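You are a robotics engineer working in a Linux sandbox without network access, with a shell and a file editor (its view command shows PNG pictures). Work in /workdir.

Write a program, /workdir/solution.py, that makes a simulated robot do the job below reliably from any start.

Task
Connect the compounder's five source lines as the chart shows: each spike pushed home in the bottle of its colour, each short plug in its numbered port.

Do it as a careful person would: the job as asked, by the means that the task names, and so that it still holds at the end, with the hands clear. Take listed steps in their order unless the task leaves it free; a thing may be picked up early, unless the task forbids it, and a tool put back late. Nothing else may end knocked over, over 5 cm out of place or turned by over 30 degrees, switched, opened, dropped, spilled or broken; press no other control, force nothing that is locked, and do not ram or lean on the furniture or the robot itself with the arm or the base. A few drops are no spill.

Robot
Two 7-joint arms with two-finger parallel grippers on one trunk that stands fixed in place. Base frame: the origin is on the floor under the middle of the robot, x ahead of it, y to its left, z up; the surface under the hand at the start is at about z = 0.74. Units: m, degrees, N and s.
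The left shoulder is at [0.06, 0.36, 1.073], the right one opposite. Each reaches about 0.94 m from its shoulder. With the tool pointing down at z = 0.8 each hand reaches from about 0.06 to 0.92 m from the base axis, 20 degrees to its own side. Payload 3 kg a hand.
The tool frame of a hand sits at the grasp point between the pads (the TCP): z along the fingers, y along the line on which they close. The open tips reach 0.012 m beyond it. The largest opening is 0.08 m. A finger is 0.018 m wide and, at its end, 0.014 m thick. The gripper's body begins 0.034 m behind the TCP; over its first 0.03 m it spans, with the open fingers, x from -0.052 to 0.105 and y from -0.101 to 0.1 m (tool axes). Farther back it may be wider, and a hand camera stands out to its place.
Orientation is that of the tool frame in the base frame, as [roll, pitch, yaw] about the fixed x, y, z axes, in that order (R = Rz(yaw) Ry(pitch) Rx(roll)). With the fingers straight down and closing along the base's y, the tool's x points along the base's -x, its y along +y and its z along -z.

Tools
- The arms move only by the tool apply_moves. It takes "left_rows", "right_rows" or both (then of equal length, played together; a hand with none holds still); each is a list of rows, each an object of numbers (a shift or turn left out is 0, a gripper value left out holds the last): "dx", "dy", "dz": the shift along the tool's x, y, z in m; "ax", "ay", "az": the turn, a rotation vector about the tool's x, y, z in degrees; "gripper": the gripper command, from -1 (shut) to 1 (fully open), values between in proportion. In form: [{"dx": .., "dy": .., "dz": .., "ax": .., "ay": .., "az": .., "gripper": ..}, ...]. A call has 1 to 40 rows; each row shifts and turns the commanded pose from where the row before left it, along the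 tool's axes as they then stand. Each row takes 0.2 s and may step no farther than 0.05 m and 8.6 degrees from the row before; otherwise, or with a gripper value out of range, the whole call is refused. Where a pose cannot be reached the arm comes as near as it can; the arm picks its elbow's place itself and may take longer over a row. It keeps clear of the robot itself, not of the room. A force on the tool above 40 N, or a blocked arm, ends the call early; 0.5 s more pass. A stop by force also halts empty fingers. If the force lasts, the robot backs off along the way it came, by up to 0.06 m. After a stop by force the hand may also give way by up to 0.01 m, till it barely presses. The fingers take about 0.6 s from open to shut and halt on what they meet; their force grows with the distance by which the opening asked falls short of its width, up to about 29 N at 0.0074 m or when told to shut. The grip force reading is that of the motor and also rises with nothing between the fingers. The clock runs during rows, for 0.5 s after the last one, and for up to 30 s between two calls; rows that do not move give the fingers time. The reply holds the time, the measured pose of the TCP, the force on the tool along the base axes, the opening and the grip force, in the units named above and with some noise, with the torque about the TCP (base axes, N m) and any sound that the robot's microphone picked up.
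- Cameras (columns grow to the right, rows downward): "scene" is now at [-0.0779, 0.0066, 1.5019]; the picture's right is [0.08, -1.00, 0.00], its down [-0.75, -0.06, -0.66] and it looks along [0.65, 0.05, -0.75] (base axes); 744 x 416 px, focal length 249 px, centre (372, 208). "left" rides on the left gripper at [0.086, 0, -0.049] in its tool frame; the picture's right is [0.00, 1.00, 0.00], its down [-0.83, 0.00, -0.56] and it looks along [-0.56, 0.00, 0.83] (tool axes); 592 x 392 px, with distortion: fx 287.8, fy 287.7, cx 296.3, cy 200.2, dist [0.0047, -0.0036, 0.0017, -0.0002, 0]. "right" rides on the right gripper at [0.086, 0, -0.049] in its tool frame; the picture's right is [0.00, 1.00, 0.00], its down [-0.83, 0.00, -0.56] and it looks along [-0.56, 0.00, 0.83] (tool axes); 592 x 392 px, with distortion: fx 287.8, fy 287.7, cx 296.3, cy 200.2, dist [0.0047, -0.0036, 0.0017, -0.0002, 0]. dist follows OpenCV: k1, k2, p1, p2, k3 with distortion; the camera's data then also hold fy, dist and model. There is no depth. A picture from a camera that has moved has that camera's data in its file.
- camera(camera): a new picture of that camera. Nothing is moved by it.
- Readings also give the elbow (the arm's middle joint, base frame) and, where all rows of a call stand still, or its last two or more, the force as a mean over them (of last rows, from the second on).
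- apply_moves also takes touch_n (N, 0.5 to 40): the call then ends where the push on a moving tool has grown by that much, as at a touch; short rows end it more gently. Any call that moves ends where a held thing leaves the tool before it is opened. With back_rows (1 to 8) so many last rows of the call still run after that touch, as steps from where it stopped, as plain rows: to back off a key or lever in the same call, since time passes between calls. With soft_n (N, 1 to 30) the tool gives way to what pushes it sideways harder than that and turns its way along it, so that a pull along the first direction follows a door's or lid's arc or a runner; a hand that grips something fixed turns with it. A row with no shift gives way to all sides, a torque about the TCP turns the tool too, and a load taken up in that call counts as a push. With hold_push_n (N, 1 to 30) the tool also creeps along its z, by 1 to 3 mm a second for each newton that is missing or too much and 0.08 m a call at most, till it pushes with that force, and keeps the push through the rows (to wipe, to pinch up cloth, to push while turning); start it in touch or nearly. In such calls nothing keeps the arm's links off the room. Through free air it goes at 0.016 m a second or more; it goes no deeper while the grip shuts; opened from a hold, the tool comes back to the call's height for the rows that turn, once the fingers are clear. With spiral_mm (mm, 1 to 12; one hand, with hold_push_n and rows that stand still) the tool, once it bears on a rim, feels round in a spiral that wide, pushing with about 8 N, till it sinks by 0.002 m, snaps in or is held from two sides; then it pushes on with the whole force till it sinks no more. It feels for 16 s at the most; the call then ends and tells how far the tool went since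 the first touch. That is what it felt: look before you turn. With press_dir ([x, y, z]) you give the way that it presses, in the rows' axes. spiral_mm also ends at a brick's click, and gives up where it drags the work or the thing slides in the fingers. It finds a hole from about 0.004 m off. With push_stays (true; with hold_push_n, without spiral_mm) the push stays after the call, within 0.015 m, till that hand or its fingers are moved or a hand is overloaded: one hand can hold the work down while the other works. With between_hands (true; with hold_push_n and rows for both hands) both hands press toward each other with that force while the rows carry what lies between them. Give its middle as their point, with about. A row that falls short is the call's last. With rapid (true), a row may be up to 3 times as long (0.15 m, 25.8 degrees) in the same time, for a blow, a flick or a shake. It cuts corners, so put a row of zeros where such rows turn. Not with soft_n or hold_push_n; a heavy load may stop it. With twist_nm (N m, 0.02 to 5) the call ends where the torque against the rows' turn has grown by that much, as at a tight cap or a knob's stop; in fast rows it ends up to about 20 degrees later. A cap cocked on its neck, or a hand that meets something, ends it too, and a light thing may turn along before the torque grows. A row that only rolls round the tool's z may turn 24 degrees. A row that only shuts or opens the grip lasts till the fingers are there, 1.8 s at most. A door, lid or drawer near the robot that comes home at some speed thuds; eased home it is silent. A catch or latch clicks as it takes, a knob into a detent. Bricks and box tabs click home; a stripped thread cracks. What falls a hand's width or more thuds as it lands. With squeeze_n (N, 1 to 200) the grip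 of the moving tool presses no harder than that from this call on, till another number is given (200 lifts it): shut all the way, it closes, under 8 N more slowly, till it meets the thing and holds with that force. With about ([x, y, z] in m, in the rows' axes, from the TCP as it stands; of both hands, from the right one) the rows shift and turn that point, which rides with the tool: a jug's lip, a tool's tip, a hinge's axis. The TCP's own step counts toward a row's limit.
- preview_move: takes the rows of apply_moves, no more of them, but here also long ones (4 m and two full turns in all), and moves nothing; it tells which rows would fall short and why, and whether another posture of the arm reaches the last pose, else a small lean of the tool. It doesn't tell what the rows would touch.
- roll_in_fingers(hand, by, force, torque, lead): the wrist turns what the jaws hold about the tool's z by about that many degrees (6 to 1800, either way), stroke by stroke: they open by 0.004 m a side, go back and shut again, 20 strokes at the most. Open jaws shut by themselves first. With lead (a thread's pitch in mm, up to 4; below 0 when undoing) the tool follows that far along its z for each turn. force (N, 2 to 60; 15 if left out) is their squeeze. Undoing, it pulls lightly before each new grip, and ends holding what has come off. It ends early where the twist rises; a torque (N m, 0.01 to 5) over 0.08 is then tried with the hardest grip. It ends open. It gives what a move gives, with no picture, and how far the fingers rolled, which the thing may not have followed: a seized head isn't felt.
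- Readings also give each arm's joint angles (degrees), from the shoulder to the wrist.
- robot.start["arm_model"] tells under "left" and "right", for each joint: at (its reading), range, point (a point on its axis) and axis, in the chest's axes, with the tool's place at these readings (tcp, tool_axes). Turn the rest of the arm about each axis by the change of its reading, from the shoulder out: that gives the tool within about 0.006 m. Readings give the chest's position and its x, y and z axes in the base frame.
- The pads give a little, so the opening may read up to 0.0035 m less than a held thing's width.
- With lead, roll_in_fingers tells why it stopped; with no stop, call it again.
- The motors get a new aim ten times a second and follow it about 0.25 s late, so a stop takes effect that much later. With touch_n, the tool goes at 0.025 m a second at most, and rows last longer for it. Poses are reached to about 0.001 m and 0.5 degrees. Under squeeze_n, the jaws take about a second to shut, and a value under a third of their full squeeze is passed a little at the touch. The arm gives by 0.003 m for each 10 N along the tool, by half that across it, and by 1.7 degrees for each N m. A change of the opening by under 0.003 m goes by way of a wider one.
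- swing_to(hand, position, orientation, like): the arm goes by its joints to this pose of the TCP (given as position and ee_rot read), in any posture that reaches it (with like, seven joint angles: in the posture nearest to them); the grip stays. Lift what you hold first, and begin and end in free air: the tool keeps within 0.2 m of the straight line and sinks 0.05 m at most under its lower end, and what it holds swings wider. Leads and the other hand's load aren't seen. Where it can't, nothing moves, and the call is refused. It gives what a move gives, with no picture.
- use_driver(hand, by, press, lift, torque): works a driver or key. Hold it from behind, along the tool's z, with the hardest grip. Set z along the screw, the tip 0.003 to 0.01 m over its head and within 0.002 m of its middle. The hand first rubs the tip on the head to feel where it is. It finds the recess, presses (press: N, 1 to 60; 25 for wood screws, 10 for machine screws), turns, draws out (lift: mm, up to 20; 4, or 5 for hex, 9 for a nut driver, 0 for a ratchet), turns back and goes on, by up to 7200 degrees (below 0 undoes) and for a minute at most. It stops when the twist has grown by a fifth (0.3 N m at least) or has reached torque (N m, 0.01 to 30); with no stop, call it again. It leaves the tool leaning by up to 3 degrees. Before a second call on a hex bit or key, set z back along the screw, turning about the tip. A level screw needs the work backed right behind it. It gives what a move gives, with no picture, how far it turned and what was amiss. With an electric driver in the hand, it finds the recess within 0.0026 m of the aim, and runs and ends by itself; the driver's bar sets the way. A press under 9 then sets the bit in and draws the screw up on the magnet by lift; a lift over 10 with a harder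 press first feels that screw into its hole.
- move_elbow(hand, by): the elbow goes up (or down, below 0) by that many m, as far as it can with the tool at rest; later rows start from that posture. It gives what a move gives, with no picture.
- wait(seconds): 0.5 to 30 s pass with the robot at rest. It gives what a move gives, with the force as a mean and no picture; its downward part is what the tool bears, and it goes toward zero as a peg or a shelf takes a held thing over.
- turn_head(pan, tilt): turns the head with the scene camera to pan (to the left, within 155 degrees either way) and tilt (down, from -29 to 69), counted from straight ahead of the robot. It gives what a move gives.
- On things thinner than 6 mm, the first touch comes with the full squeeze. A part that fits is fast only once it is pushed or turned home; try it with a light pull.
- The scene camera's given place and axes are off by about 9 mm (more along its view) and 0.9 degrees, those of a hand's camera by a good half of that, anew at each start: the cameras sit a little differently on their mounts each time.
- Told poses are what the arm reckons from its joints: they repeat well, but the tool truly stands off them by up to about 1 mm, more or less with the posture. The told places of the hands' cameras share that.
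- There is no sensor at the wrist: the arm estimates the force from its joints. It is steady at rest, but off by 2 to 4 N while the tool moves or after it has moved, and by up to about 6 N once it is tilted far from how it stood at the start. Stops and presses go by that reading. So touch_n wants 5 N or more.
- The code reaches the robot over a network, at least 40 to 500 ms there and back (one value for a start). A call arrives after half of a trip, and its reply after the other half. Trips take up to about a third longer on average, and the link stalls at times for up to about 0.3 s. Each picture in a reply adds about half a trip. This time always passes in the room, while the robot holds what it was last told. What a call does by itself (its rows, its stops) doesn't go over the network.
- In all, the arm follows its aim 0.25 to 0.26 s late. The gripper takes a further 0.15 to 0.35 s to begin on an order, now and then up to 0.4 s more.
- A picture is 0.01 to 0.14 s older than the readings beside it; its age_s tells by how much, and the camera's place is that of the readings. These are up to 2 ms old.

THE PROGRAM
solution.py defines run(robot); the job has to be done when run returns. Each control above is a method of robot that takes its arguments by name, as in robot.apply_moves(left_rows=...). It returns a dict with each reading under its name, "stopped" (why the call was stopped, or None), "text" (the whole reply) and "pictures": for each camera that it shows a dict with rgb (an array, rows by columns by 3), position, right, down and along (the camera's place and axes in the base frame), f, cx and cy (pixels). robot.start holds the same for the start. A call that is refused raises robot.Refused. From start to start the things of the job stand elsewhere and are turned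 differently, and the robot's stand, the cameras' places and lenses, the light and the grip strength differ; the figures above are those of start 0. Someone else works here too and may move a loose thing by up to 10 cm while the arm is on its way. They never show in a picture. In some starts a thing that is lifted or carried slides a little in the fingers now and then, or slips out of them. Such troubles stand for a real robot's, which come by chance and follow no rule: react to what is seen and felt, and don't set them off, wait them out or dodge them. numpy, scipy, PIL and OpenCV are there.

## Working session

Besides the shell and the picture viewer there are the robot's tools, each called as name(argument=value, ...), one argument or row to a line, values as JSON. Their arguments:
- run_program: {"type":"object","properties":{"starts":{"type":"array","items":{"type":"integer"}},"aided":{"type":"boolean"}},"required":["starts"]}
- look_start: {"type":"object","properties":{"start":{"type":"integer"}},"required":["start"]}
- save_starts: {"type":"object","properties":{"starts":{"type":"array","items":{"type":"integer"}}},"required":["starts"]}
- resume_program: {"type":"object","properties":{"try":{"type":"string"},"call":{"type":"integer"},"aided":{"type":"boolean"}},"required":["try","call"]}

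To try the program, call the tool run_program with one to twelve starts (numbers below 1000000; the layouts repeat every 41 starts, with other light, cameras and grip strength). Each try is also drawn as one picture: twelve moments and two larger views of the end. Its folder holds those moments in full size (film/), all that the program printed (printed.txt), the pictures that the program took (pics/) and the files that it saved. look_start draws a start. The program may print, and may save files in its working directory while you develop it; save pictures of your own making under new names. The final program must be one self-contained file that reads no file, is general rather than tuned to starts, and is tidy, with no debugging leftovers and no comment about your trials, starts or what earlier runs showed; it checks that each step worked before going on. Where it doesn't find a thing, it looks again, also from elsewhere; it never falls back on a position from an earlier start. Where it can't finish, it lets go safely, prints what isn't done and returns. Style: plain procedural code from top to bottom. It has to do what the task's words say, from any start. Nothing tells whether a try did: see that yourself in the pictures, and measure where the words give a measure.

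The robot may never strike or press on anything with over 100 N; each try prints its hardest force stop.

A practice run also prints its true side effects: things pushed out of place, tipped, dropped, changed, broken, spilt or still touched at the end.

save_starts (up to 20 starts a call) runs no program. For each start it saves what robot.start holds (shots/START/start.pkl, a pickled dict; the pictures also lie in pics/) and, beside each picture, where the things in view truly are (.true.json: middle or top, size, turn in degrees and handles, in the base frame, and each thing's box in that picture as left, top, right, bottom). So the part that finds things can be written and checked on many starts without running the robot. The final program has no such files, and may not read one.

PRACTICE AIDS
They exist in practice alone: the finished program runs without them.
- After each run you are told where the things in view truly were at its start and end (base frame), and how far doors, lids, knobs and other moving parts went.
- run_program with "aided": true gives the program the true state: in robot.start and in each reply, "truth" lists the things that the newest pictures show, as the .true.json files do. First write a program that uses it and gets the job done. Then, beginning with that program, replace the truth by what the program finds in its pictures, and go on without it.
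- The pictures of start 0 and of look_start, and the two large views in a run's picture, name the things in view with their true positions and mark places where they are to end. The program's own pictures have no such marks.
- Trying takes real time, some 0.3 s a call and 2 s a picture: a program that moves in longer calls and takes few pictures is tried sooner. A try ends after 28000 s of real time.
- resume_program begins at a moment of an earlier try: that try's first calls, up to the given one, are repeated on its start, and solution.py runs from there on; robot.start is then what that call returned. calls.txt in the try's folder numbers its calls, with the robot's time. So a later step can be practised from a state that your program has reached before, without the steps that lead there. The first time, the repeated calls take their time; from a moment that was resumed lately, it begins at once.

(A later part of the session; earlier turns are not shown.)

```bash
cd /workdir && cat src/c_unit.py src/d_map.py
```

```text
# ---------------------------------------------------------------- pictures

def take(camera):
    """A new picture, with its colours balanced on its greys."""
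    reply = state["robot"].camera(camera=camera)
    listen(reply)
    return balanced(dict(reply["pictures"][camera], camera=camera))


def balanced(shot):
    image = np.asarray(shot["rgb"], np.float32)
    pixels = image[::4, ::4].reshape(-1, 3)
    pixels = pixels[pixels.mean(1) > 40.0]
    grey = np.median(pixels, 0)
    for _ in range(2):
        scaled = pixels / grey
        tint = np.ptp(scaled, axis=1) / scaled.mean(1)
        grey = np.median(pixels[tint <= np.median(tint)], 0)
    return dict(shot, image=image / grey)


def camera_pose(shot, mount=None):
    """Place and axes (right, down, along as columns) of the camera, corrected for how it sits on its mount."""
    mount = state["mount"][shot["camera"]] if mount is None else mount
    axes = np.array([shot["right"], shot["down"], shot["along"]]).T
    return np.array(shot["position"]) + axes @ mount[:3], axes @ Rotation.from_rotvec(mount[3:]).as_matrix()


def project(shot, points, mount=None):
    """Pixels (column, row) of points in the base frame."""
    place, axes = camera_pose(shot, mount)
    local = (points - place) @ axes
    depth = np.maximum(local[..., 2], 1e-3)
    x, y = np.clip(local[..., 0] / depth, -3.0, 3.0), np.clip(local[..., 1] / depth, -3.0, 3.0)
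    k1, k2, p1, p2, k3 = shot.get("dist", [0.0] * 5)
    r2 = np.minimum(x * x + y * y, 2.0)
    gain = 1.0 + r2 * (k1 + r2 * (k2 + r2 * k3))
    return np.stack([shot["f"] * (x * gain + 2 * p1 * x * y + p2 * (r2 + 2 * x * x)) + shot["cx"],
                     shot.get("fy", shot["f"]) * (y * gain + p1 * (r2 + 2 * y * y) + 2 * p2 * x * y) + shot["cy"]], -1)


def sample(image, pixels, outside=0.0):
    """Values of an image at an array of pixels (rows by columns by 2)."""
    return cv2.remap(image, pixels.astype(np.float32), None, cv2.INTER_LINEAR,
                     borderMode=cv2.BORDER_CONSTANT, borderValue=(outside,) * 4)


def chroma(image):
    """Strength and hue (degrees) of the colour of each pixel."""
    red, green, blue = np.moveaxis(image, -1, 0)
    light = image.mean(-1) + 0.15
    a, b = (red - green) * 0.866 / light, ((red + green) / 2 - blue) / light
    return np.hypot(a, b), np.degrees(np.arctan2(b, a))


def colour_maps(image, narrower_than=None):
    """For each colour of the lines, how strongly each pixel has it; on request only in narrow things."""
    strength, hue = chroma(image)
    if narrower_than:
        strength = cv2.morphologyEx(strength, cv2.MORPH_TOPHAT, np.ones((narrower_than,) * 2, np.uint8))
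    nearest = np.argmin([angle_between(hue, own) for own in HUES.values()], 0)
    return {colour: np.where(nearest == i, strength, 0.0).astype(np.float32) for i, colour in enumerate(HUES)}


# ---------------------------------------------------------------- compounder and chart

def search_unit(shot, xs, ys, yaws):
    """The pose on this grid where a picture looks most like the compounder, and how much."""
    light = np.log(cv2.GaussianBlur(shot["image"].mean(2), (0, 0), 0.8) + 0.05)
    strength = cv2.GaussianBlur(chroma(shot["image"])[0], (0, 0), 1.5)
    gaps = np.array([-2.45, -1.5, -0.5, 0.5, 1.5, 2.45]) * PITCH
    x, y = (grid.reshape(-1, 1) for grid in np.meshgrid(xs, ys))
    best = (-np.inf, None)
    for yaw in yaws:
        def at(image, depth, side, z):
            return sample(image, project(shot, in_base((x, y, yaw), depth, side, z)), -1.0)
        face = np.maximum(at(light, 0.0, gaps, PORT_Z - 0.016), at(light, 0.0, gaps, PORT_Z + 0.016))
        dark = face.mean(1)
        top = at(light, 0.014, gaps, HOUSING_Z) - face
        table = at(light, -0.02, gaps, TABLE) - face
        ends = at(light, 0.0, np.array([-1.0, 1.0]) * (UNIT_HALF_WIDTH + 0.03), PORT_Z - 0.016).min(1) - dark
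        rings = (at(light, 0.0, SLOTS + 0.006, PORT_Z) + at(light, 0.0, SLOTS - 0.006, PORT_Z)).mean(1) / 2 - dark
        bottles = np.minimum(at(strength, BOTTLE_DEPTH - 0.014, SLOTS, CAP_Z - 0.006), 0.5).mean(1)
        score = (np.minimum(top, 1.5).mean(1) + np.minimum(top.min(1), 1.0) + np.minimum(table, 1.0).mean(1)
                 + np.minimum(ends, 0.7) + 2.0 * np.minimum(rings, 1.0) + 2.0 * bottles)
        i = score.argmax()
        if score[i] > best[0]:
            best = (score[i], np.array([x[i, 0], y[i, 0], yaw]))
    return best


def find_ports(shot, search):
    """Pixels of the ports whose bright rings show within search of their places, by their number in the row."""
    cell, rim = 0.00025, 0.0115

    def grid(half):
        steps = np.arange(-round(half / cell), round(half / cell) + 1) * cell
        return np.meshgrid(steps, steps)
    radius = np.hypot(*grid(rim))
    ring = cv2.GaussianBlur(((radius > 0.0027) & (radius < 0.01)).astype(np.float32), (0, 0), 2.5)
    across, up = grid(rim + search)
    found = {}
    for number, side in enumerate(SLOTS):
        patch = sample(shot["image"].mean(2), project(shot, on_unit(0.0, side + across, PORT_Z + up)))
        match = cv2.matchTemplate(patch, ring, cv2.TM_CCOEFF_NORMED)
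        _, score, _, (i, j) = cv2.minMaxLoc(match)
        if score > 0.75 and 0 < min(i, j) and max(i, j) < len(match) - 1:
            found[number] = project(shot, on_unit(0.0, side + i * cell - search, PORT_Z + j * cell - search))
    return found


def colour_at(shot, colour, points):
    """How strongly a picture shows a colour at an array of points (rows by columns by 3)."""
    return colour_maps(sample(shot["image"], project(shot, points)))[colour]


def shows_seated(shot, colour, kind):
    """Whether a picture from the front shows a connector's body where it is when home."""
    if kind == "plug":
        axis = port_of(colour, np.array([0.003, 0.005, 0.007]))
    else:
        axis = cap_of(colour) + np.array([[0.013], [0.017], [0.021]]) * UP
    across = np.array([[-0.005], [0.0], [0.005]]) * toward(state["unit"][2] + 90.0)
    return colour_at(shot, colour, axis[:, None] + across).mean() > 0.12


def shows_face(shot):
    """Whether a picture shows the compounder's face where it is thought to be, by a port or a seated plug."""
    plugs = [end for end in state["seated"] if end[1] == "plug"]
    return bool(find_ports(shot, 0.004)) or any(shows_seated(shot, *end) for end in plugs)


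def depth_in_hand(shot, colour, kind):
    """How far beyond the TCP a held connector's axis lies, by the front edge of its body; it may have slid."""
    position, orientation = pose(shot["camera"])
    depth, across = np.meshgrid(np.arange(0.0, 0.02, 0.00025), [-0.002, 0.0, 0.002])
    edge = np.broadcast_arrays(CHAMFER - GRIP_BACK[kind] - BODY / 2, across, depth - BROW[kind])
    strength = colour_at(shot, colour, position + np.stack(edge, -1) @ orientation.T).mean(0)
    if strength.max() < 0.06:
        raise Setback(f"the {colour} {kind} does not show in the fingers")
    stretches = ndimage.label(strength > 0.3 * strength.max())[0]
    return depth[0, (stretches == stretches[strength.argmax()]).argmax()]


def look_at(hand, target, distance, yaw, tilt, width=None):
    """Point a hand's camera at a target from that distance and take a picture."""
    offset, along = state["lens"][hand]
    fly(hand, target - tool(yaw, tilt) @ (distance * along + offset), yaw, tilt=tilt, width=width)
    return take(hand)


def read_chart(shot):
    """Colours of the chart's rows from the top down, which is from port 1 on; None if they aren't clear."""
    cell = 0.002
    x, y, _ = on_unit(0.22, 0.0, 0.0)
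    side, z = np.meshgrid(np.arange(0.3, -0.3, -cell), np.arange(TABLE + 0.4, TABLE + 0.04, -cell))
    maps = colour_maps(sample(shot["image"], project(shot, in_base((x, y, 0.0), 0.0, side, z))))
    labels = {}
    for colour, strength in maps.items():
        block = cv2.GaussianBlur(cv2.blur(np.clip(strength - 0.1, 0.0, 0.3), (55, 13)), (0, 0), 1.5)
        if block.max() < 0.07:
            return None
        labels[colour] = np.array(np.unravel_index(block.argmax(), block.shape)) * cell
    order = sorted(labels, key=lambda colour: labels[colour][0])
    down, across = np.diff([labels[colour] for colour in order], axis=0).T
    stacked = down.min() > 0.6 * down.max() > 0.008 and np.abs(across).max() < 0.03
    return order if stacked else None


def find_unit_and_chart():
    """Roughly place the compounder and read the chart, with the head or else with a hand's camera."""
    def views():
        yield take("scene")
        for pan in (0.0, 12.0, -12.0):
            keep(state["robot"].turn_head(pan=pan, tilt=45.0))
            yield take("scene")
        for hand in HANDS:
            yield look_at(hand, np.array([0.75, 0.05 * SIDE[hand], CAP_Z]), 0.45, 0.0, 20.0)
            park(hand)
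    for shot in views():
        score, state["unit"] = search_unit(shot, np.arange(0.4, 0.85, 0.006), np.arange(-0.35, 0.35, 0.006),
                                           np.arange(-32.0, 33.0, 4.0))
        chart = read_chart(shot) if score > 4.3 else None
        if chart:
            return chart
    raise Setback("the compounder and its chart were not found")


def place_unit(shot):
    """Update the compounder's rough pose from a hand's picture. False if it doesn't show there."""
    unit = state["unit"]
    for span, steps, angle in ((0.1, 67, 6.0), (0.004, 9, 1.5)):
        shifts = np.linspace(-span, span, steps)
        score, unit = search_unit(shot, unit[0] + shifts, unit[1] + shifts, unit[2] + np.linspace(-angle, angle, 7))
    if score > 4.0:
        state["unit"] = unit
    return score > 4.0


def fit_mount(hand, sightings):
    """Fit a camera's mount and the compounder's pose to pictures of the ports; gives the misfit in pixels."""
    def misfit(values):
        errors = [project(shot, in_base(values[6:], 0.0, SLOTS[list(pixels)], PORT_Z), values[:6])
                  - list(pixels.values()) for shot, pixels in sightings if pixels]
        return np.concatenate([np.vstack(errors).ravel(), values[:3] / 0.015, values[3:6] / 0.025])
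    fit = least_squares(misfit, np.r_[state["mount"][hand], state["unit"]], loss="soft_l1",
                        x_scale=[0.001] * 8 + [0.1])
    state["mount"][hand], state["unit"] = fit.x[:6], fit.x[6:]
    return np.sqrt(np.mean(fit.fun ** 2))


def calibrate(hand):
    """Find how a hand's camera sits, and exactly where the compounder is. Gives the pictures taken."""
    use(hand)
    sightings = []
    views = [(0.0, 5.0, 0.28, 0.0), (-40.0, 10.0, 0.21, 0.0), (0.0, 24.0, 0.18, 0.0), (40.0, 10.0, 0.21, 0.0),
             (0.0, 24.0, 0.2, 0.08), (-25.0, 10.0, 0.24, 0.0), (25.0, 10.0, 0.24, 0.0), (0.0, 15.0, 0.22, 0.0)]
    for turn, tilt, distance, aim_above in views:
        shot = look_at(hand, on_unit(0.0, 0.0, PORT_Z + aim_above), distance, state["unit"][2] + turn, tilt)
        pixels = find_ports(shot, 0.018) if sightings or place_unit(shot) else {}
        if len(pixels) >= 3:
            sightings.append((shot, pixels))
            fit_mount(hand, sightings)
        if len(sightings) >= 5:
            sightings = [(shot, find_ports(shot, 0.004)) for shot, _ in sightings]
            if sum(len(pixels) for _, pixels in sightings) >= 15 and fit_mount(hand, sightings) < 1.0:
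                state["units"][hand] = state["unit"]
                state["print"][hand] = housing_print(sightings[0][0], state["unit"], 0.0)
                return [shot for shot, _ in sightings]
    raise Setback(f"the {hand} camera could not be calibrated on the ports")


def housing_print(shot, unit, margin, cell=PRINT_CELL):
    """The dark print on the housing's top, and a margin round it, as seen from above if the compounder stands so."""
    depth, side = ((np.arange(round((span + 2 * margin) / cell)) + 0.5) * cell - margin for span in (0.075, 0.282))
    patch = sample(shot["image"], project(shot, in_base(unit, depth[:, None] + 0.0045, side - 0.141, HOUSING_Z)))
    light = cv2.GaussianBlur(patch.max(2), (0, 0), 0.001 / cell)
    paper = cv2.morphologyEx(light, cv2.MORPH_CLOSE, np.ones((round(0.014 / cell) * 2 + 1,) * 2, np.uint8))
    ink = np.clip(1.0 - light / (paper + 0.01) - 0.1, 0.0, 0.5)
    return np.where((paper > 0.9) & (chroma(patch)[0] < 0.15), ink, 0.0).astype(np.float32)


def match_housing(shot, unit, margin, turns, cell):
    """How well the housing's print fits a picture at best, and the pose near unit at which it does."""
    scale = PRINT_CELL / cell
    known = cv2.resize(state["print"][shot["camera"]], None, fx=scale, fy=scale, interpolation=cv2.INTER_AREA)
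    best = (0.0, unit)
    for turn in turns:
        turned = unit + [0.0, 0.0, turn]
        patch = housing_print(shot, turned, margin, cell)
        patch[::8, ::8] += 0.02         # keeps the score low where there is no print at all
        _, score, _, (i, j) = cv2.minMaxLoc(cv2.matchTemplate(patch, known, cv2.TM_CCOEFF_NORMED))
        if score > best[0]:
            best = (score, in_base(turned, j * cell - margin, i * cell - margin, turned[2]))
    return best


def find_housing(shot):
    """The compounder's pose by the print on its top; None if a picture doesn't show all of that."""
    fine = (0.006, np.linspace(-2.0, 2.0, 9), PRINT_CELL)
    score, unit = match_housing(shot, state["unit"], *fine)
    if score < 0.75:
        rough = match_housing(shot, state["unit"], 0.12, np.arange(-30.0, 31.0, 2.5), 0.003)[1]
        score, unit = max((score, unit), match_housing(shot, rough, *fine), key=lambda match: match[0])
    corners = project(shot, in_base(unit, *np.meshgrid([0.01, 0.07], SLOTS[[0, -1]]), HOUSING_Z))
    return unit if score > 0.55 and np.all((corners > 0) & (corners < shot["image"].shape[1::-1])) else None


def front_view(hand, distance=0.3, turn=0.0):
    """A picture that shows the ports, the housing's top and the caps."""
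    return look_at(hand, on_unit(0.07, 0.0, HOUSING_Z + 0.02), distance, state["unit"][2] + turn, 10.0)


def read_bottles(shots):
    """Colours of the bottles from left to right, by their caps and labels."""
    side = SLOTS[:, None] + np.tile([-0.006, 0.0, 0.006], 2)
    points = on_unit(BOTTLE_DEPTH - np.repeat([0.013, 0.021], 3), side, CAP_Z - np.repeat([0.005, 0.04], 3))
    votes = sum(np.array([strength.sum(1) for strength in colour_maps(sample(shot["image"], project(shot, points)))
                         .values()]) for shot in shots)
    bottles = [list(HUES)[i] for i in votes.argmax(0)]
    if len(set(bottles)) < len(HUES):
        raise Setback("the bottles' colours could not be told apart")
    return bottles



# ---------------------------------------------------------------- map of the table

def new_map():
    x, y = np.meshgrid(np.arange(MAP_SHAPE[0]), np.arange(MAP_SHAPE[1]), indexing="ij")
    state.update(
        cells=np.stack([MAP_ORIGIN[0] + x * CELL, MAP_ORIGIN[1] + y * CELL, np.full(MAP_SHAPE, TABLE + 0.003)], -1),
        coloured={colour: np.zeros(MAP_SHAPE, bool) for colour in HUES},
        marked=np.ones(MAP_SHAPE, bool),        # anything but bare table, and all that has not been seen
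        tall=np.full(MAP_SHAPE, np.nan),        # 1 where all views agree on a dark thing as high as a hand's body
        on_table=np.ones(MAP_SHAPE, bool), shots=[], lines={})


def on_map(layer, points):
    """Values of a map layer at points; the map's border stands for all beyond it."""
    cells = np.clip(np.rint((points[..., :2] - MAP_ORIGIN) / CELL).astype(int), 0, np.subtract(MAP_SHAPE, 1))
    return layer[cells[..., 0], cells[..., 1]]


def distance_to(mask):
    return cv2.distanceTransform((~mask).astype(np.uint8), cv2.DIST_L2, cv2.DIST_MASK_5) * CELL


def broad(mask, cells):
    """The parts of a mask that are at least so many cells wide."""
    return cv2.morphologyEx(mask.astype(np.uint8), cv2.MORPH_OPEN, np.ones((cells, cells), np.uint8)) > 0


def table_in_view(hand, shot):
    """1 for the pixels that may show the table, 0 for those of the fingers and the compounder."""
    free = np.zeros(shot["image"].shape[:2], np.float32)
    free[3:-3, 3:-3] = 1.0
    position, orientation = pose(hand)
    gap = opening(hand) / 2 - 0.004
    tips = np.array([[0.011, side, FINGERTIP + 0.002] for side in (-gap, gap)])
    (first, row), (last, _) = project(shot, position + tips @ orientation.T).astype(int)
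    free[row:, :first] = free[row:, last:] = 0.0
    for depths, half_width, top in (((-0.001, HOUSING_DEPTH), UNIT_HALF_WIDTH, HOUSING_Z),
                                    ((HOUSING_DEPTH, UNIT_DEPTH - 0.01), UNIT_HALF_WIDTH - 0.01, CAP_Z + 0.003)):
        corners = on_unit(*np.meshgrid(depths, [-half_width, half_width], [TABLE, top])).reshape(-1, 3)
        cv2.fillConvexPoly(free, cv2.convexHull(np.rint(project(shot, corners)).astype(np.int32)), 0.0)
    return free


def absorb(hand, shot):
    """Enter what the picture that a hand has just taken shows of the table into the map."""
    def in_view(points):
        pixels, offsets = project(shot, points), points - camera_pose(shot)[0]
        steep = np.hypot(offsets[..., 0], offsets[..., 1]) < -1.4 * offsets[..., 2]
        return pixels, steep & (sample(table_in_view(hand, shot), pixels) > 0.99)
    pixels, seen = in_view(state["cells"])
    smooth = cv2.GaussianBlur(shot["image"], (0, 0), 0.7)
    for colour, strength in colour_maps(sample(smooth, pixels), narrower_than=15).items():
        coloured = strength > np.maximum(0.12, 0.45 * cv2.dilate(strength, np.ones((5, 5), np.uint8)))
        state["coloured"][colour][seen] = coloured[seen]
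    light = np.log(cv2.GaussianBlur(shot["image"].mean(2), (0, 0), 1.4) + 0.05)
    marked = (np.hypot(*np.gradient(light)) > 0.04) | (chroma(cv2.blur(smooth, (3, 3)))[0] > 0.09)
    state["marked"][seen] = (sample(marked.astype(np.float32), pixels) > 0.5)[seen]
    state["shots"] = [dict(shot, margin=distance_to(~seen))] + state["shots"][:11]
    pixels, seen = in_view(state["cells"] + 0.055 * UP)
    dark = cv2.erode(sample(smooth.max(2), pixels, 1.0), np.ones((3, 3), np.uint8)) < 0.58
    state["tall"][seen] = np.fmin(state["tall"], dark)[seen]


def find_table_edge():
    """Fit the table's near edge to the first marks on the way from the free table to the robot."""
    x, y = state["cells"][..., 0], state["cells"][..., 1]
    columns = np.abs(y[0]) < 0.4
    edge = np.where(state["marked"] & (x < 0.36), x, 0.0).max(0)[columns]
    fit = least_squares(lambda line: line[0] + line[1] * y[0, columns] - edge, [np.median(edge), 0.0],
                        loss="cauchy", f_scale=0.004)
    state["on_table"] = x > fit.x[0] + fit.x[1] * y + 0.012


def follow_cable(points):
    """Distance along a cable for each of its points, and the middles of the gaps in it."""
    distances = cdist(points, points)
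    links = minimum_spanning_tree(distances).toarray()
    graph = np.where(distances < 0.0065, distances, links)
    end = dijkstra(graph, directed=False, indices=0).argmax()
    first, second = np.nonzero(links > 0.003)
    return dijkstra(graph, directed=False, indices=end), (points[first] + points[second]) / 2


def fit_connector(shot, colour, near):
    """Kind, place and heading of a connector that lies near a point of a picture, or None."""
    cell, half = 0.0005, 0.05
    steps = np.arange(-half, half, cell)
    dx, dy = np.meshgrid(steps, steps)
    origin = at_height(near, AXIS_Z["spike"])
    patch = sample(shot["image"], project(shot, origin + np.stack([dx, dy, 0.0 * dx], -1)))
    strength = cv2.GaussianBlur(colour_maps(patch)[colour], (0, 0), 1.2)
    strength = np.minimum(strength, 0.8 * np.percentile(strength[80:120, 80:120], 75))

    def values(image, poses, ahead, left):
        points = in_base(frames(poses, poses[:, 2]), ahead.ravel(), left.ravel(), 0.0)
        return sample(image, (points[..., :2] + half) / cell)
    ahead, left = np.meshgrid(np.arange(-0.028, 0.021, 0.001), np.arange(-0.012, 0.0121, 0.001))
    half_width = np.select([ahead > BODY / 2, ahead > -BODY / 2, ahead > -BODY / 2 - 0.008], [-1.0, 0.008, 0.0035], 0.002)
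    template = cv2.GaussianBlur(np.clip((half_width - np.abs(left)) / 0.001 + 0.5, 0.0, 1.0), (0, 0), 0.8).ravel()
    template = (template - template.mean()) / np.linalg.norm(template - template.mean())
    best = np.zeros(3)
    for shift, turn, turns in ((0.005, 172.5, 24), (0.002, 9.0, 7), (0.0007, 3.0, 7)):
        shifts = np.linspace(-shift, shift, 5)
        poses = best + np.stack(np.meshgrid(shifts, shifts, np.linspace(-turn, turn, turns)), -1).reshape(-1, 3)
        found = values(strength, poses, ahead, left)
        found -= found.mean(1, keepdims=True)
        scores = found @ template / (np.linalg.norm(found, axis=1) + 1e-6)
        best = poses[scores.argmax()]
    if scores.max() < 0.85:
        return None

    def brightness(aheads, lefts):
        return values(patch.min(2), best[None], *np.meshgrid(aheads, lefts)).reshape(len(lefts), -1)
    flange = np.median(brightness([0.0165, 0.018, 0.0195], np.linspace(-0.007, 0.007, 29)), 0)
    pin = brightness(np.linspace(0.026, 0.034, 5), np.linspace(-0.004, 0.004, 17)).max(0)
    table = brightness([0.02, 0.025, 0.03, 0.035], [-0.013, 0.013])
    white = (np.median(flange) + np.median(pin)) / 2 / np.median(table)
    return "spike" if white > 1.11 else "plug", origin + [best[0], best[1], 0.0], best[2]


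def trace(colour):
    """The longest thin thing of a colour on the map, with the connectors that can be made out; or None."""
    mask = state["coloured"][colour] & state["on_table"]
    bridged = distance_to(mask) < np.where(state["marked"], 0.022, 0.008)
    groups = cv2.connectedComponents(bridged.astype(np.uint8))[1]
    line = None
    for group, size in enumerate(np.bincount(groups[mask])):
        if 120 < size < 2200:
            cells = mask & (groups == group)
            along, gaps = follow_cable(state["cells"][cells])
            if along.max() > max(0.12, size * CELL ** 2 / 0.025, line["along"].max() if line else 0.0):
                line = dict(mask=cells, points=state["cells"][cells], along=along, gaps=gaps, thick=[], ends={})
    if line is None:
        return None
    bulk = cv2.GaussianBlur(line["mask"].astype(np.float32), (0, 0), 2.7)[line["mask"]]
    while bulk.max() > 0.62 and len(line["thick"]) < 4:
        near = line["points"][bulk.argmax()]
        bulk[level_distance(line["points"], near) < 0.019] = 0.0
        line["thick"].append(near)
        shot = next((shot for shot in state["shots"] if on_map(shot["margin"], near) > 0.03), None)
        connector = shot and fit_connector(shot, colour, near)
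        if connector:
            line["ends"].setdefault(connector[0], connector[1:])
    return line


def reach_of(line):
    """The cells in which a line, its shadow or the white part of its spike may leave marks."""
    cells = distance_to(line["mask"]) < 0.015
    for near in line["thick"]:
        cells |= level_distance(state["cells"], near) < 0.05
    return cells


def read_map():
    """Trace the lines on the map; all other marks are obstacles."""
    state["lines"] = {colour: line for colour in HUES if (line := trace(colour))}
    obstacles = state["marked"] & state["on_table"]
    for line in state["lines"].values():
        obstacles &= ~reach_of(line)
    state["edge_room"] = distance_to(~state["on_table"])
    unshaded = (state["edge_room"] > 0.05) & (gap_to_unit(state["cells"]) > 0.07)
    obstacles = broad(obstacles, 2) | broad((state["tall"] == 1.0) & unshaded, 9)
    depth, side = in_frame(state["unit"], state["cells"])
    for margin, solid in ((0.016, False), (0.0, True)):     # the compounder's own outline is known better
        half_width = np.where(solid & (depth > HOUSING_DEPTH), UNIT_HALF_WIDTH - 0.012, UNIT_HALF_WIDTH + margin)
        obstacles[(depth > -margin) & (depth < UNIT_DEPTH + margin) & (np.abs(side) < half_width)] = solid
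    state["room"] = distance_to(obstacles)


def forget(colour):
    """Take a line off the map, as it is about to move."""
    line = state["lines"].pop(colour, None)
    if line:
        state["marked"] &= ~reach_of(line)
        state["coloured"][colour] &= ~reach_of(line)


def survey(hand, target):
    """Look down on a part of the table and bring the map up to date."""
    offset, along = state["lens"][hand]
    tilts = np.arange(-30.0, 16.0, 5.0)
    places = target - tool(0.0, tilts) @ (0.4 * along + offset)
    if level_distance(target, shoulder(hand)) > 0.72:
        hand = "left" if target[1] > 0.0 else "right"
    usable = downward_posture(hand, places, 0.0, tilts)[1] > 10.0
    use(hand)
    rise(hand, HOVER_Z)
    absorb(hand, look_at(hand, target, 0.4, 0.0, tilts[usable.argmax()], width=0.08))
    read_map()


def survey_side(hand):
    """Look at the table beside the compounder and in front of it, on a hand's own side."""
    middle = state["unit"][1]
    survey(hand, np.array([0.68, middle + 0.31 * SIDE[hand], TABLE]))
    survey(hand, np.array([0.38, middle + 0.22 * SIDE[hand], TABLE]))


def survey_table():
    for hand in sorted(HANDS, key=lambda hand: hand != state["hand"]):
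        survey_side(hand)
```

```bash
cd /workdir && cat src/e_plan.py
```

```text
# ---------------------------------------------------------------- planning

def anchor_of(colour):
    """Where a line's cable leaves its seated end, or None if it is loose."""
    if (colour, "plug") in state["seated"]:
        return port_of(colour, 0.04)
    if (colour, "spike") in state["seated"]:
        return cap_of(colour) + 0.05 * UP
    return None


def turning_point(colour):
    """The place in front of the compounder where a hand turns level for this line's spike, and back."""
    return at_height((port_of(colour) + cap_of(colour)) / 2 - 0.18 * toward(state["unit"][2]), HOVER_Z)


def level_posture(hand, colour):
    """Best heading and joint angles for a level hand at a bottle, with their worth; None if there are none."""
    turns = np.repeat([-12.0, -6.0, 0.0, 6.0, 12.0], 24)
    yaws = state["unit"][2] + turns
    angles = LEVEL_POSTURE + np.random.default_rng(0).normal(0.0, 20.0, (len(turns), 7))
    margins = []
    for place in (cap_of(colour) + 0.06 * UP, cap_of(colour) + 0.02 * UP, turning_point(colour)):
        angles, margin = inverse(hand, place, level_tool(yaws), angles)
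        margins.append(margin)
    margin = np.min(margins[1:], 0)
    worth = np.minimum(margin, 30.0) - 0.05 * np.abs(angles - LEVEL_POSTURE).max(1) - 0.5 * np.abs(turns)
    best = np.where(margin > 8.0, worth, -np.inf).argmax()
    return (yaws[best], angles[best], worth[best]) if margin[best] > 8.0 else None


def plan_seating():
    """Note for each connector which hands can seat it, the better one first."""
    state["level"] = {(hand, colour): level_posture(hand, colour) for hand in HANDS for colour in HUES}
    state["able"] = {}
    for colour in HUES:
        state["able"][colour, "plug"] = [hand for hand in HANDS
                                         if within_reach(hand, port_of(colour, 0.01), state["unit"][2])]
        state["able"][colour, "spike"] = sorted((hand for hand in HANDS if state["level"][hand, colour]),
                                                key=lambda hand: -state["level"][hand, colour][2])


def hand_room(points, yaws):
    """How far the body and camera of a hand that is down on the table stay from all obstacles."""
    body = np.meshgrid(np.linspace(-0.03, 0.03, 4), np.linspace(-0.101, 0.101, 11))
    camera = np.meshgrid(np.linspace(-0.105, 0.052, 9), np.linspace(-0.05, 0.05, 6))
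    ahead, left = (np.r_[a.ravel(), b.ravel()] for a, b in zip(body, camera))
    return on_map(state["room"], in_base(frames(points, yaws), ahead, left, 0.0)).min(1)


def can_grasp(hand, points, yaws, *spare):
    return np.all([within_reach(hand, at_height(points, z), yaws, *spare) for z in (GRASP_Z, LOOK_Z, HOVER_Z)], 0)


def untried(points, yaws):
    """Whether grasps differ from all those that have failed."""
    fresh = np.ones(np.shape(yaws), bool)
    for point, yaw in state["failed"]:
        fresh &= (level_distance(points, point) > 0.01) | (np.abs(angle_between(yaws, yaw) - 90.0) < 70.0)
    return fresh


def white_parts(line):
    """Points on the flange and pin of a line's spike."""
    if "spike" not in line["ends"]:
        return np.zeros((0, 3))
    place, yaw = line["ends"]["spike"]
    return in_base((*place[:2], yaw), np.array([0.022, 0.022, 0.022, 0.028, 0.034, 0.039]),
                   np.array([-0.008, 0.0, 0.008, 0.0, 0.0, 0.0]), TABLE)


def points_of(colours):
    """Points on these lines, and one far away so that there is always a nearest."""
    lines = [line for colour, line in state["lines"].items() if colour in colours]
    return np.vstack([[[-1.0, 0.0, TABLE]]] + [line["points"] for line in lines] + [white_parts(line) for line in lines])


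def other_lines(colour):
    return points_of(set(HUES) - {colour})


def gap_to(points, places):
    return cKDTree(points[:, :2]).query(places[..., :2])[0]


def lies_under(colour, other):
    """Whether another line crosses over this one: it was laid later, or it makes a gap in this one."""
    line, later = state["lines"][colour], state["laid"][other] - state["laid"][colour]
    spots = line["points"] if later > 0 else line["gaps"] if later == 0 else []
    return other != colour and len(spots) > 0 and cdist(spots, state["lines"][other]["points"]).min() < 0.004


def connector_grasp(colour, kind):
    """Hand, point, heading and opening for a connector that can be picked up and seated; else None."""
    line = state["lines"].get(colour)
    if not line or kind not in line["ends"]:
        return None
    place, yaw = line["ends"][kind]
    point, width = place - GRIP_BACK[kind] * toward(yaw), WIDTH[kind] + 0.008
    own = np.vstack([line["points"], white_parts(line)])
    for points, half_width in ((own, 0.014), (other_lines(colour), 0.0)):
        ahead, left = np.abs(in_frame((*point[:2], yaw), points))
        if np.any((ahead < 0.012) & (left >= half_width) & (left < width / 2 + 0.0155)):
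            return None
    ahead, left = in_frame((*place[:2], yaw), other_lines(colour))
    if np.any((ahead > -0.025) & (ahead < TIP[kind] + 0.002) & (np.abs(left) < 0.008)):
        return None
    if hand_room(point[None], np.array([yaw]))[0] < 0.012 or not untried(point, yaw):
        return None
    hands = [hand for hand in state["able"][colour, kind] if can_grasp(hand, point, yaw)]
    if kind == "plug":
        hands.sort(key=lambda hand: -SIDE[hand] * point[1])
    hands.sort(key=lambda hand: level_distance(pose(hand)[0], point) > 0.03)
    return (hands[0], point, yaw, width) if hands else None


def free_lengths(colour):
    """For each point of a line, how far it is along the cable from the end that hangs lowest from a pinch there."""
    line, anchor = state["lines"][colour], anchor_of(colour)
    sides = np.array([line["along"], line["along"].max() - line["along"]])
    if anchor is None:
        return LINE - sides.min(0)
    ends = line["points"][sides.argmin(1)]
    if "spike" in line["ends"]:
        return sides[level_distance(ends, line["ends"]["spike"][0]).argmin()] + 0.025
    gaps = level_distance(ends, anchor)
    return np.maximum(LINE - 0.04 - gaps.min() - sides[gaps.argmin()], 0.05)


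def cable_grasp(colour):
    """Hand, point, heading and opening to pinch a line's cable; None if there is no room anywhere."""
    line = state["lines"].get(colour)
    if not line:
        return None
    own, foreign = line["points"], other_lines(colour)
    picks = np.argsort(line["along"])[::10]
    near = cdist(own[picks], own) < 0.007
    spots = near @ own / near.sum(1, keepdims=True)
    ends = np.array(line["thick"] + [own[line["along"].argmin()], own[line["along"].argmax()]])
    usable = (cdist(spots, ends).min(1) > 0.03) & (gap_to(foreign, spots) > 0.012)
    if anchor_of(colour) is not None:
        usable &= level_distance(spots, anchor_of(colour)) > 0.06
    if not usable.any():
        return None
    turns = np.arange(0.0, 360.0, 15.0)
    spots, picks = np.repeat(spots[usable], len(turns), 0), np.repeat(picks[usable], len(turns))
    yaws = np.tile(turns, usable.sum())
    foreign = np.vstack([white_parts(line), foreign])
    ahead, left = np.abs(in_frame(frames(spots, yaws), np.vstack([own, foreign[gap_to(own, foreign) < 0.05]])))
    left[ahead > 0.012] = 1.0
    outside = left[:, len(own):].min(1, initial=1.0)
    left = left[:, :len(own)]
    widths = np.full(len(spots), 0.022)
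    for _ in range(4):      # open wider till no finger comes down on the line itself
        beside = np.where(left < widths[:, None] / 2 + 0.016, left, 0.0).max(1)
        widths = np.maximum(widths, 2.0 * beside + 0.01)
    inside = left < widths[:, None] / 2
    doubled = np.any(inside & (np.abs(line["along"] - line["along"][picks, None]) > 0.045), 1) | (inside.sum(1) > 75)
    spare = np.minimum(np.where(inside, 1.0, left).min(1), outside) - widths / 2 - 0.014
    room = hand_room(spots, yaws)
    wanted = LINE / 2 if anchor_of(colour) is None else 0.1
    worth = (6.0 * np.minimum(spare, 0.008) + 3.0 * np.minimum(room, 0.035) - 3.0 * widths - 0.15 * doubled
             - 0.5 * np.abs(free_lengths(colour)[picks] - wanted))
    worth[(widths > 0.056) | (spare < 0.002) | (room < 0.007) | ~untried(spots, yaws)] = -np.inf
    worths = []
    for hand in HANDS:
        stays = (level_distance(spots, pose(hand)[0]) < 0.012) & (angle_between(yaws, heading(hand)) < 16.0)
        worths.append(np.where(can_grasp(hand, spots, yaws), worth + 0.05 * (stays + SIDE[hand] * spots[:, 1]), -np.inf))
    which, i = np.unravel_index(np.argmax(worths), (2, len(spots)))
    return (HANDS[which], spots[i], yaws[i], widths[i]) if np.isfinite(worths[which][i]) else None


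def table_spots():
    """Spots on the free table that have room for a hand."""
    spots = state["cells"][::10, ::10].reshape(-1, 3)
    return spots[(on_map(state["room"], spots) > 0.08) & (on_map(state["edge_room"], spots) > 0.04)
                 & (spots[:, 0] < 0.72)]


def lane_worth(colour, kind, places, yaws, lanes, spread=0.0):
    """How good it is to lay a line along lanes, so that an end comes to lie at places with these headings.

    A doubled line lies by spread to either side of its lane.
    """
    others = other_lines(colour)
    loose = points_of([other for other in HUES if other != colour and anchor_of(other) is None])
    end = in_base(frames(places, yaws), np.array([-0.04, 0.0, 0.04]), 0.0, TABLE)
    worth = (1.5 * np.minimum(gap_to(others, end).min(1) - spread, 0.07)
             + 0.5 * np.minimum(gap_to(others, lanes) - spread, 0.04).mean(1)
             + 3.0 * np.minimum(gap_to(loose, lanes).min(1) - spread, 0.035)
             + 2.0 * np.minimum(hand_room(places, yaws) - spread, 0.05)
             + 3.0 * np.minimum(on_map(state["edge_room"], np.hstack([end, lanes])).min(1) - spread, 0.055)
             + 3.0 * np.minimum(on_map(state["room"], lanes).min(1) - spread, 0.03))
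    for gain, spare, spare_turn in ((0.1, 0.0, 0.0), (0.05, 0.015, 10.0), (0.03, 0.03, 20.0)):
        worth += gain * np.any([can_grasp(hand, places, yaws, spare + spread / 2, spare_turn)
                                for hand in state["able"][colour, kind]], 0)
    return worth


def passable(hand, points, yaws):
    """Whether a hand reaches all of each row of poses without having to unwind its wrist."""
    return within_reach(hand, points, yaws).all(1) & (np.abs(np.diff(wrist_turn(hand, points, yaws))) < 120.0).all(1)


def plug_route(hand, colour):
    """Poses from overhead down to a port, along which a hand that holds the plug lays the line out.

    The route is as long as the line, so that no slack is left to go astray.
    """
    lead, first, pause, second = (grid.reshape(-1, 1) for grid in np.meshgrid(
        np.arange(0.0, 0.21, 0.025), np.arange(-150.0, 151.0, 15.0), [0.0, 0.06], [-90.0, -45.0, 0.0, 45.0, 90.0]))
    stride, bend = 0.02, np.radians(0.06)       # bend: the cable that a degree of turn takes up
    along = np.arange(0.0, LINE - 0.08, stride)
    again = lead + bend * np.abs(first) + pause
    yaws = state["unit"][2] + 180.0 + sum(np.sign(turn) * np.clip((along - start) / bend, 0.0, np.abs(turn))
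                                          for start, turn in ((lead, first), (again, second)))
    lanes = port_of(colour, 0.05) + stride * (np.cumsum(toward(yaws), 1) - toward(yaws))
    route = at_height(lanes, np.interp((along / along[-2]) ** 0.85, [0.0, 1.0], [PORT_Z + PORT_VIEW, CARRY_Z]))[:, :-1]
    depth, side = in_frame(state["unit"], lanes)
    open_slots = [slot for slot, other in zip(SLOTS, state["chart"]) if other != colour and anchor_of(other) is None]
    before_port = np.any([np.abs(side - slot) < 0.02 for slot in open_slots + [np.inf]], 0)
    worth = (lane_worth(colour, "spike", lanes[:, -1], yaws[:, -1], lanes)
             - 0.4 * np.where(before_port, np.maximum(depth + 0.17, 0.0), 0.0).max(1)
             - 0.0002 * (np.abs(first) + 1.5 * np.abs(second))[:, 0] - 0.05 * lanes[:, -1, 0])
    usable = passable(hand, route, yaws[:, :-1] + 180.0) & ((again + bend * np.abs(second))[:, 0] < along[-1] - 0.1)
    if not usable.any():
        raise Setback(f"there is no lane for the {colour} line")
    i = np.where(usable, worth, -np.inf).argmax()
    return route[i, ::-1], yaws[i, -2::-1] + 180.0


def cable_route(hand, colour, kind):
    """Point overhead, last point and heading for a hand that pinches a cable, to lay it out so that an end lies well."""
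    line, anchor, position = state["lines"][colour], anchor_of(colour), pose(hand)[0]
    lengths, distances = free_lengths(colour), level_distance(line["points"], position)
    hang = lengths[distances.argmin()]
    if anchor is None:
        spread, twists = 0.04, [90.0, -90.0]
    else:
        freer = line["points"][np.where(distances < 0.02, lengths, np.inf).argmin()] - position
        spread, twists = 0.0, [0.0 if freer @ toward(heading(hand)) > 0.0 else 180.0]
    spots = table_spots()
    spot, outward, twist = (grid.ravel() for grid in np.meshgrid(range(len(spots)), np.arange(0.0, 360.0, 20.0), twists))
    places, yaws = spots[spot], outward + twist
    lanes = places[:, None] - np.linspace(0.0, hang - 0.05, 8)[:, None] * toward(outward)[:, None]
    route = np.stack([at_height(places + 0.01 * toward(outward), TABLE + hang + 0.06),
                      at_height(lanes[:, -1], GRASP_Z + 0.016)], 1)
    usable = (passable(hand, route, yaws[:, None]) & (hand_room(route[:, 1], yaws) > 0.025)
              & (on_map(state["edge_room"], route[:, 1]) > 0.04))
    if anchor is not None:
        usable &= ((np.linalg.norm(route - anchor, axis=2).max(1) < LINE - 0.07 - hang)
                   & (angle_between(outward, bearing(places - anchor)) < 80.0))
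    if not usable.any():
        raise Setback(f"there is no free place for the {colour} line")
    places, outward, lanes, route, yaws = (values[usable] for values in (places, outward, lanes, route, yaws))
    worth = (lane_worth(colour, kind, places, outward, lanes, spread) - 0.03 * level_distance(places, position)
             - 0.00004 * angle_between(yaws, heading(hand)))
    return *route[worth.argmax()], yaws[worth.argmax()]


def is_caught(colour):
    """Whether a loose line may run under the compounder, and drawing it away has not been tried too often."""
    return (colour in state["lines"] and anchor_of(colour) is None and state["freed"].count(colour) < 3
            and gap_to_unit(state["lines"][colour]["points"]).min() < 0.008)


def freeing_goal(hand, colour):
    """Where a hand that pinches a caught line goes, to draw it sideways out from under the compounder."""
    line, position = state["lines"][colour], pose(hand)[0]
    gaps = gap_to_unit(line["points"])
    lengths = np.abs(line["along"] - line["along"][level_distance(line["points"], position).argmin()])
    i = np.where(gaps < gaps.min() + 0.004, lengths, np.inf).argmin()
    turns = np.arange(75.0, 161.0, 5.0)
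    outward = state["unit"][2] + np.sign(in_frame(state["unit"], line["points"][i])[1]) * turns
    goals = at_height(line["points"][i] + (lengths[i] + 0.07) * toward(outward), GRASP_Z + 0.03)
    yaws = np.full(len(turns), heading(hand))
    room = np.min([hand_room(points, yaws) for points in np.linspace(position, goals, 6)[1:]], 0)
    usable = can_grasp(hand, goals, yaws) & (room > 0.004) & (on_map(state["edge_room"], goals) > 0.05)
    if not usable.any():
        raise Setback(f"there is no room to draw the {colour} line away from the compounder")
    return goals[np.where(usable, np.minimum(room, 0.02) - 0.0003 * np.abs(turns - 90.0), -np.inf).argmax()]


def resting_place(hand, colour):
    """A free spot near a hand where it can put down what it holds of a line."""
    position = pose(hand)[0]
    spots = table_spots()
    yaws = np.full(len(spots), heading(hand))
    usable = can_grasp(hand, spots, yaws) & (hand_room(spots, yaws) > 0.02)
    if anchor_of(colour) is not None:
        usable &= level_distance(spots, anchor_of(colour)) < 0.28
    worth = (np.minimum(gap_to(other_lines(colour), spots), 0.06) + np.minimum(on_map(state["edge_room"], spots), 0.12)
             - 0.2 * level_distance(spots, position))
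    return spots[np.where(usable, worth, -np.inf).argmax()] if usable.any() else position
```

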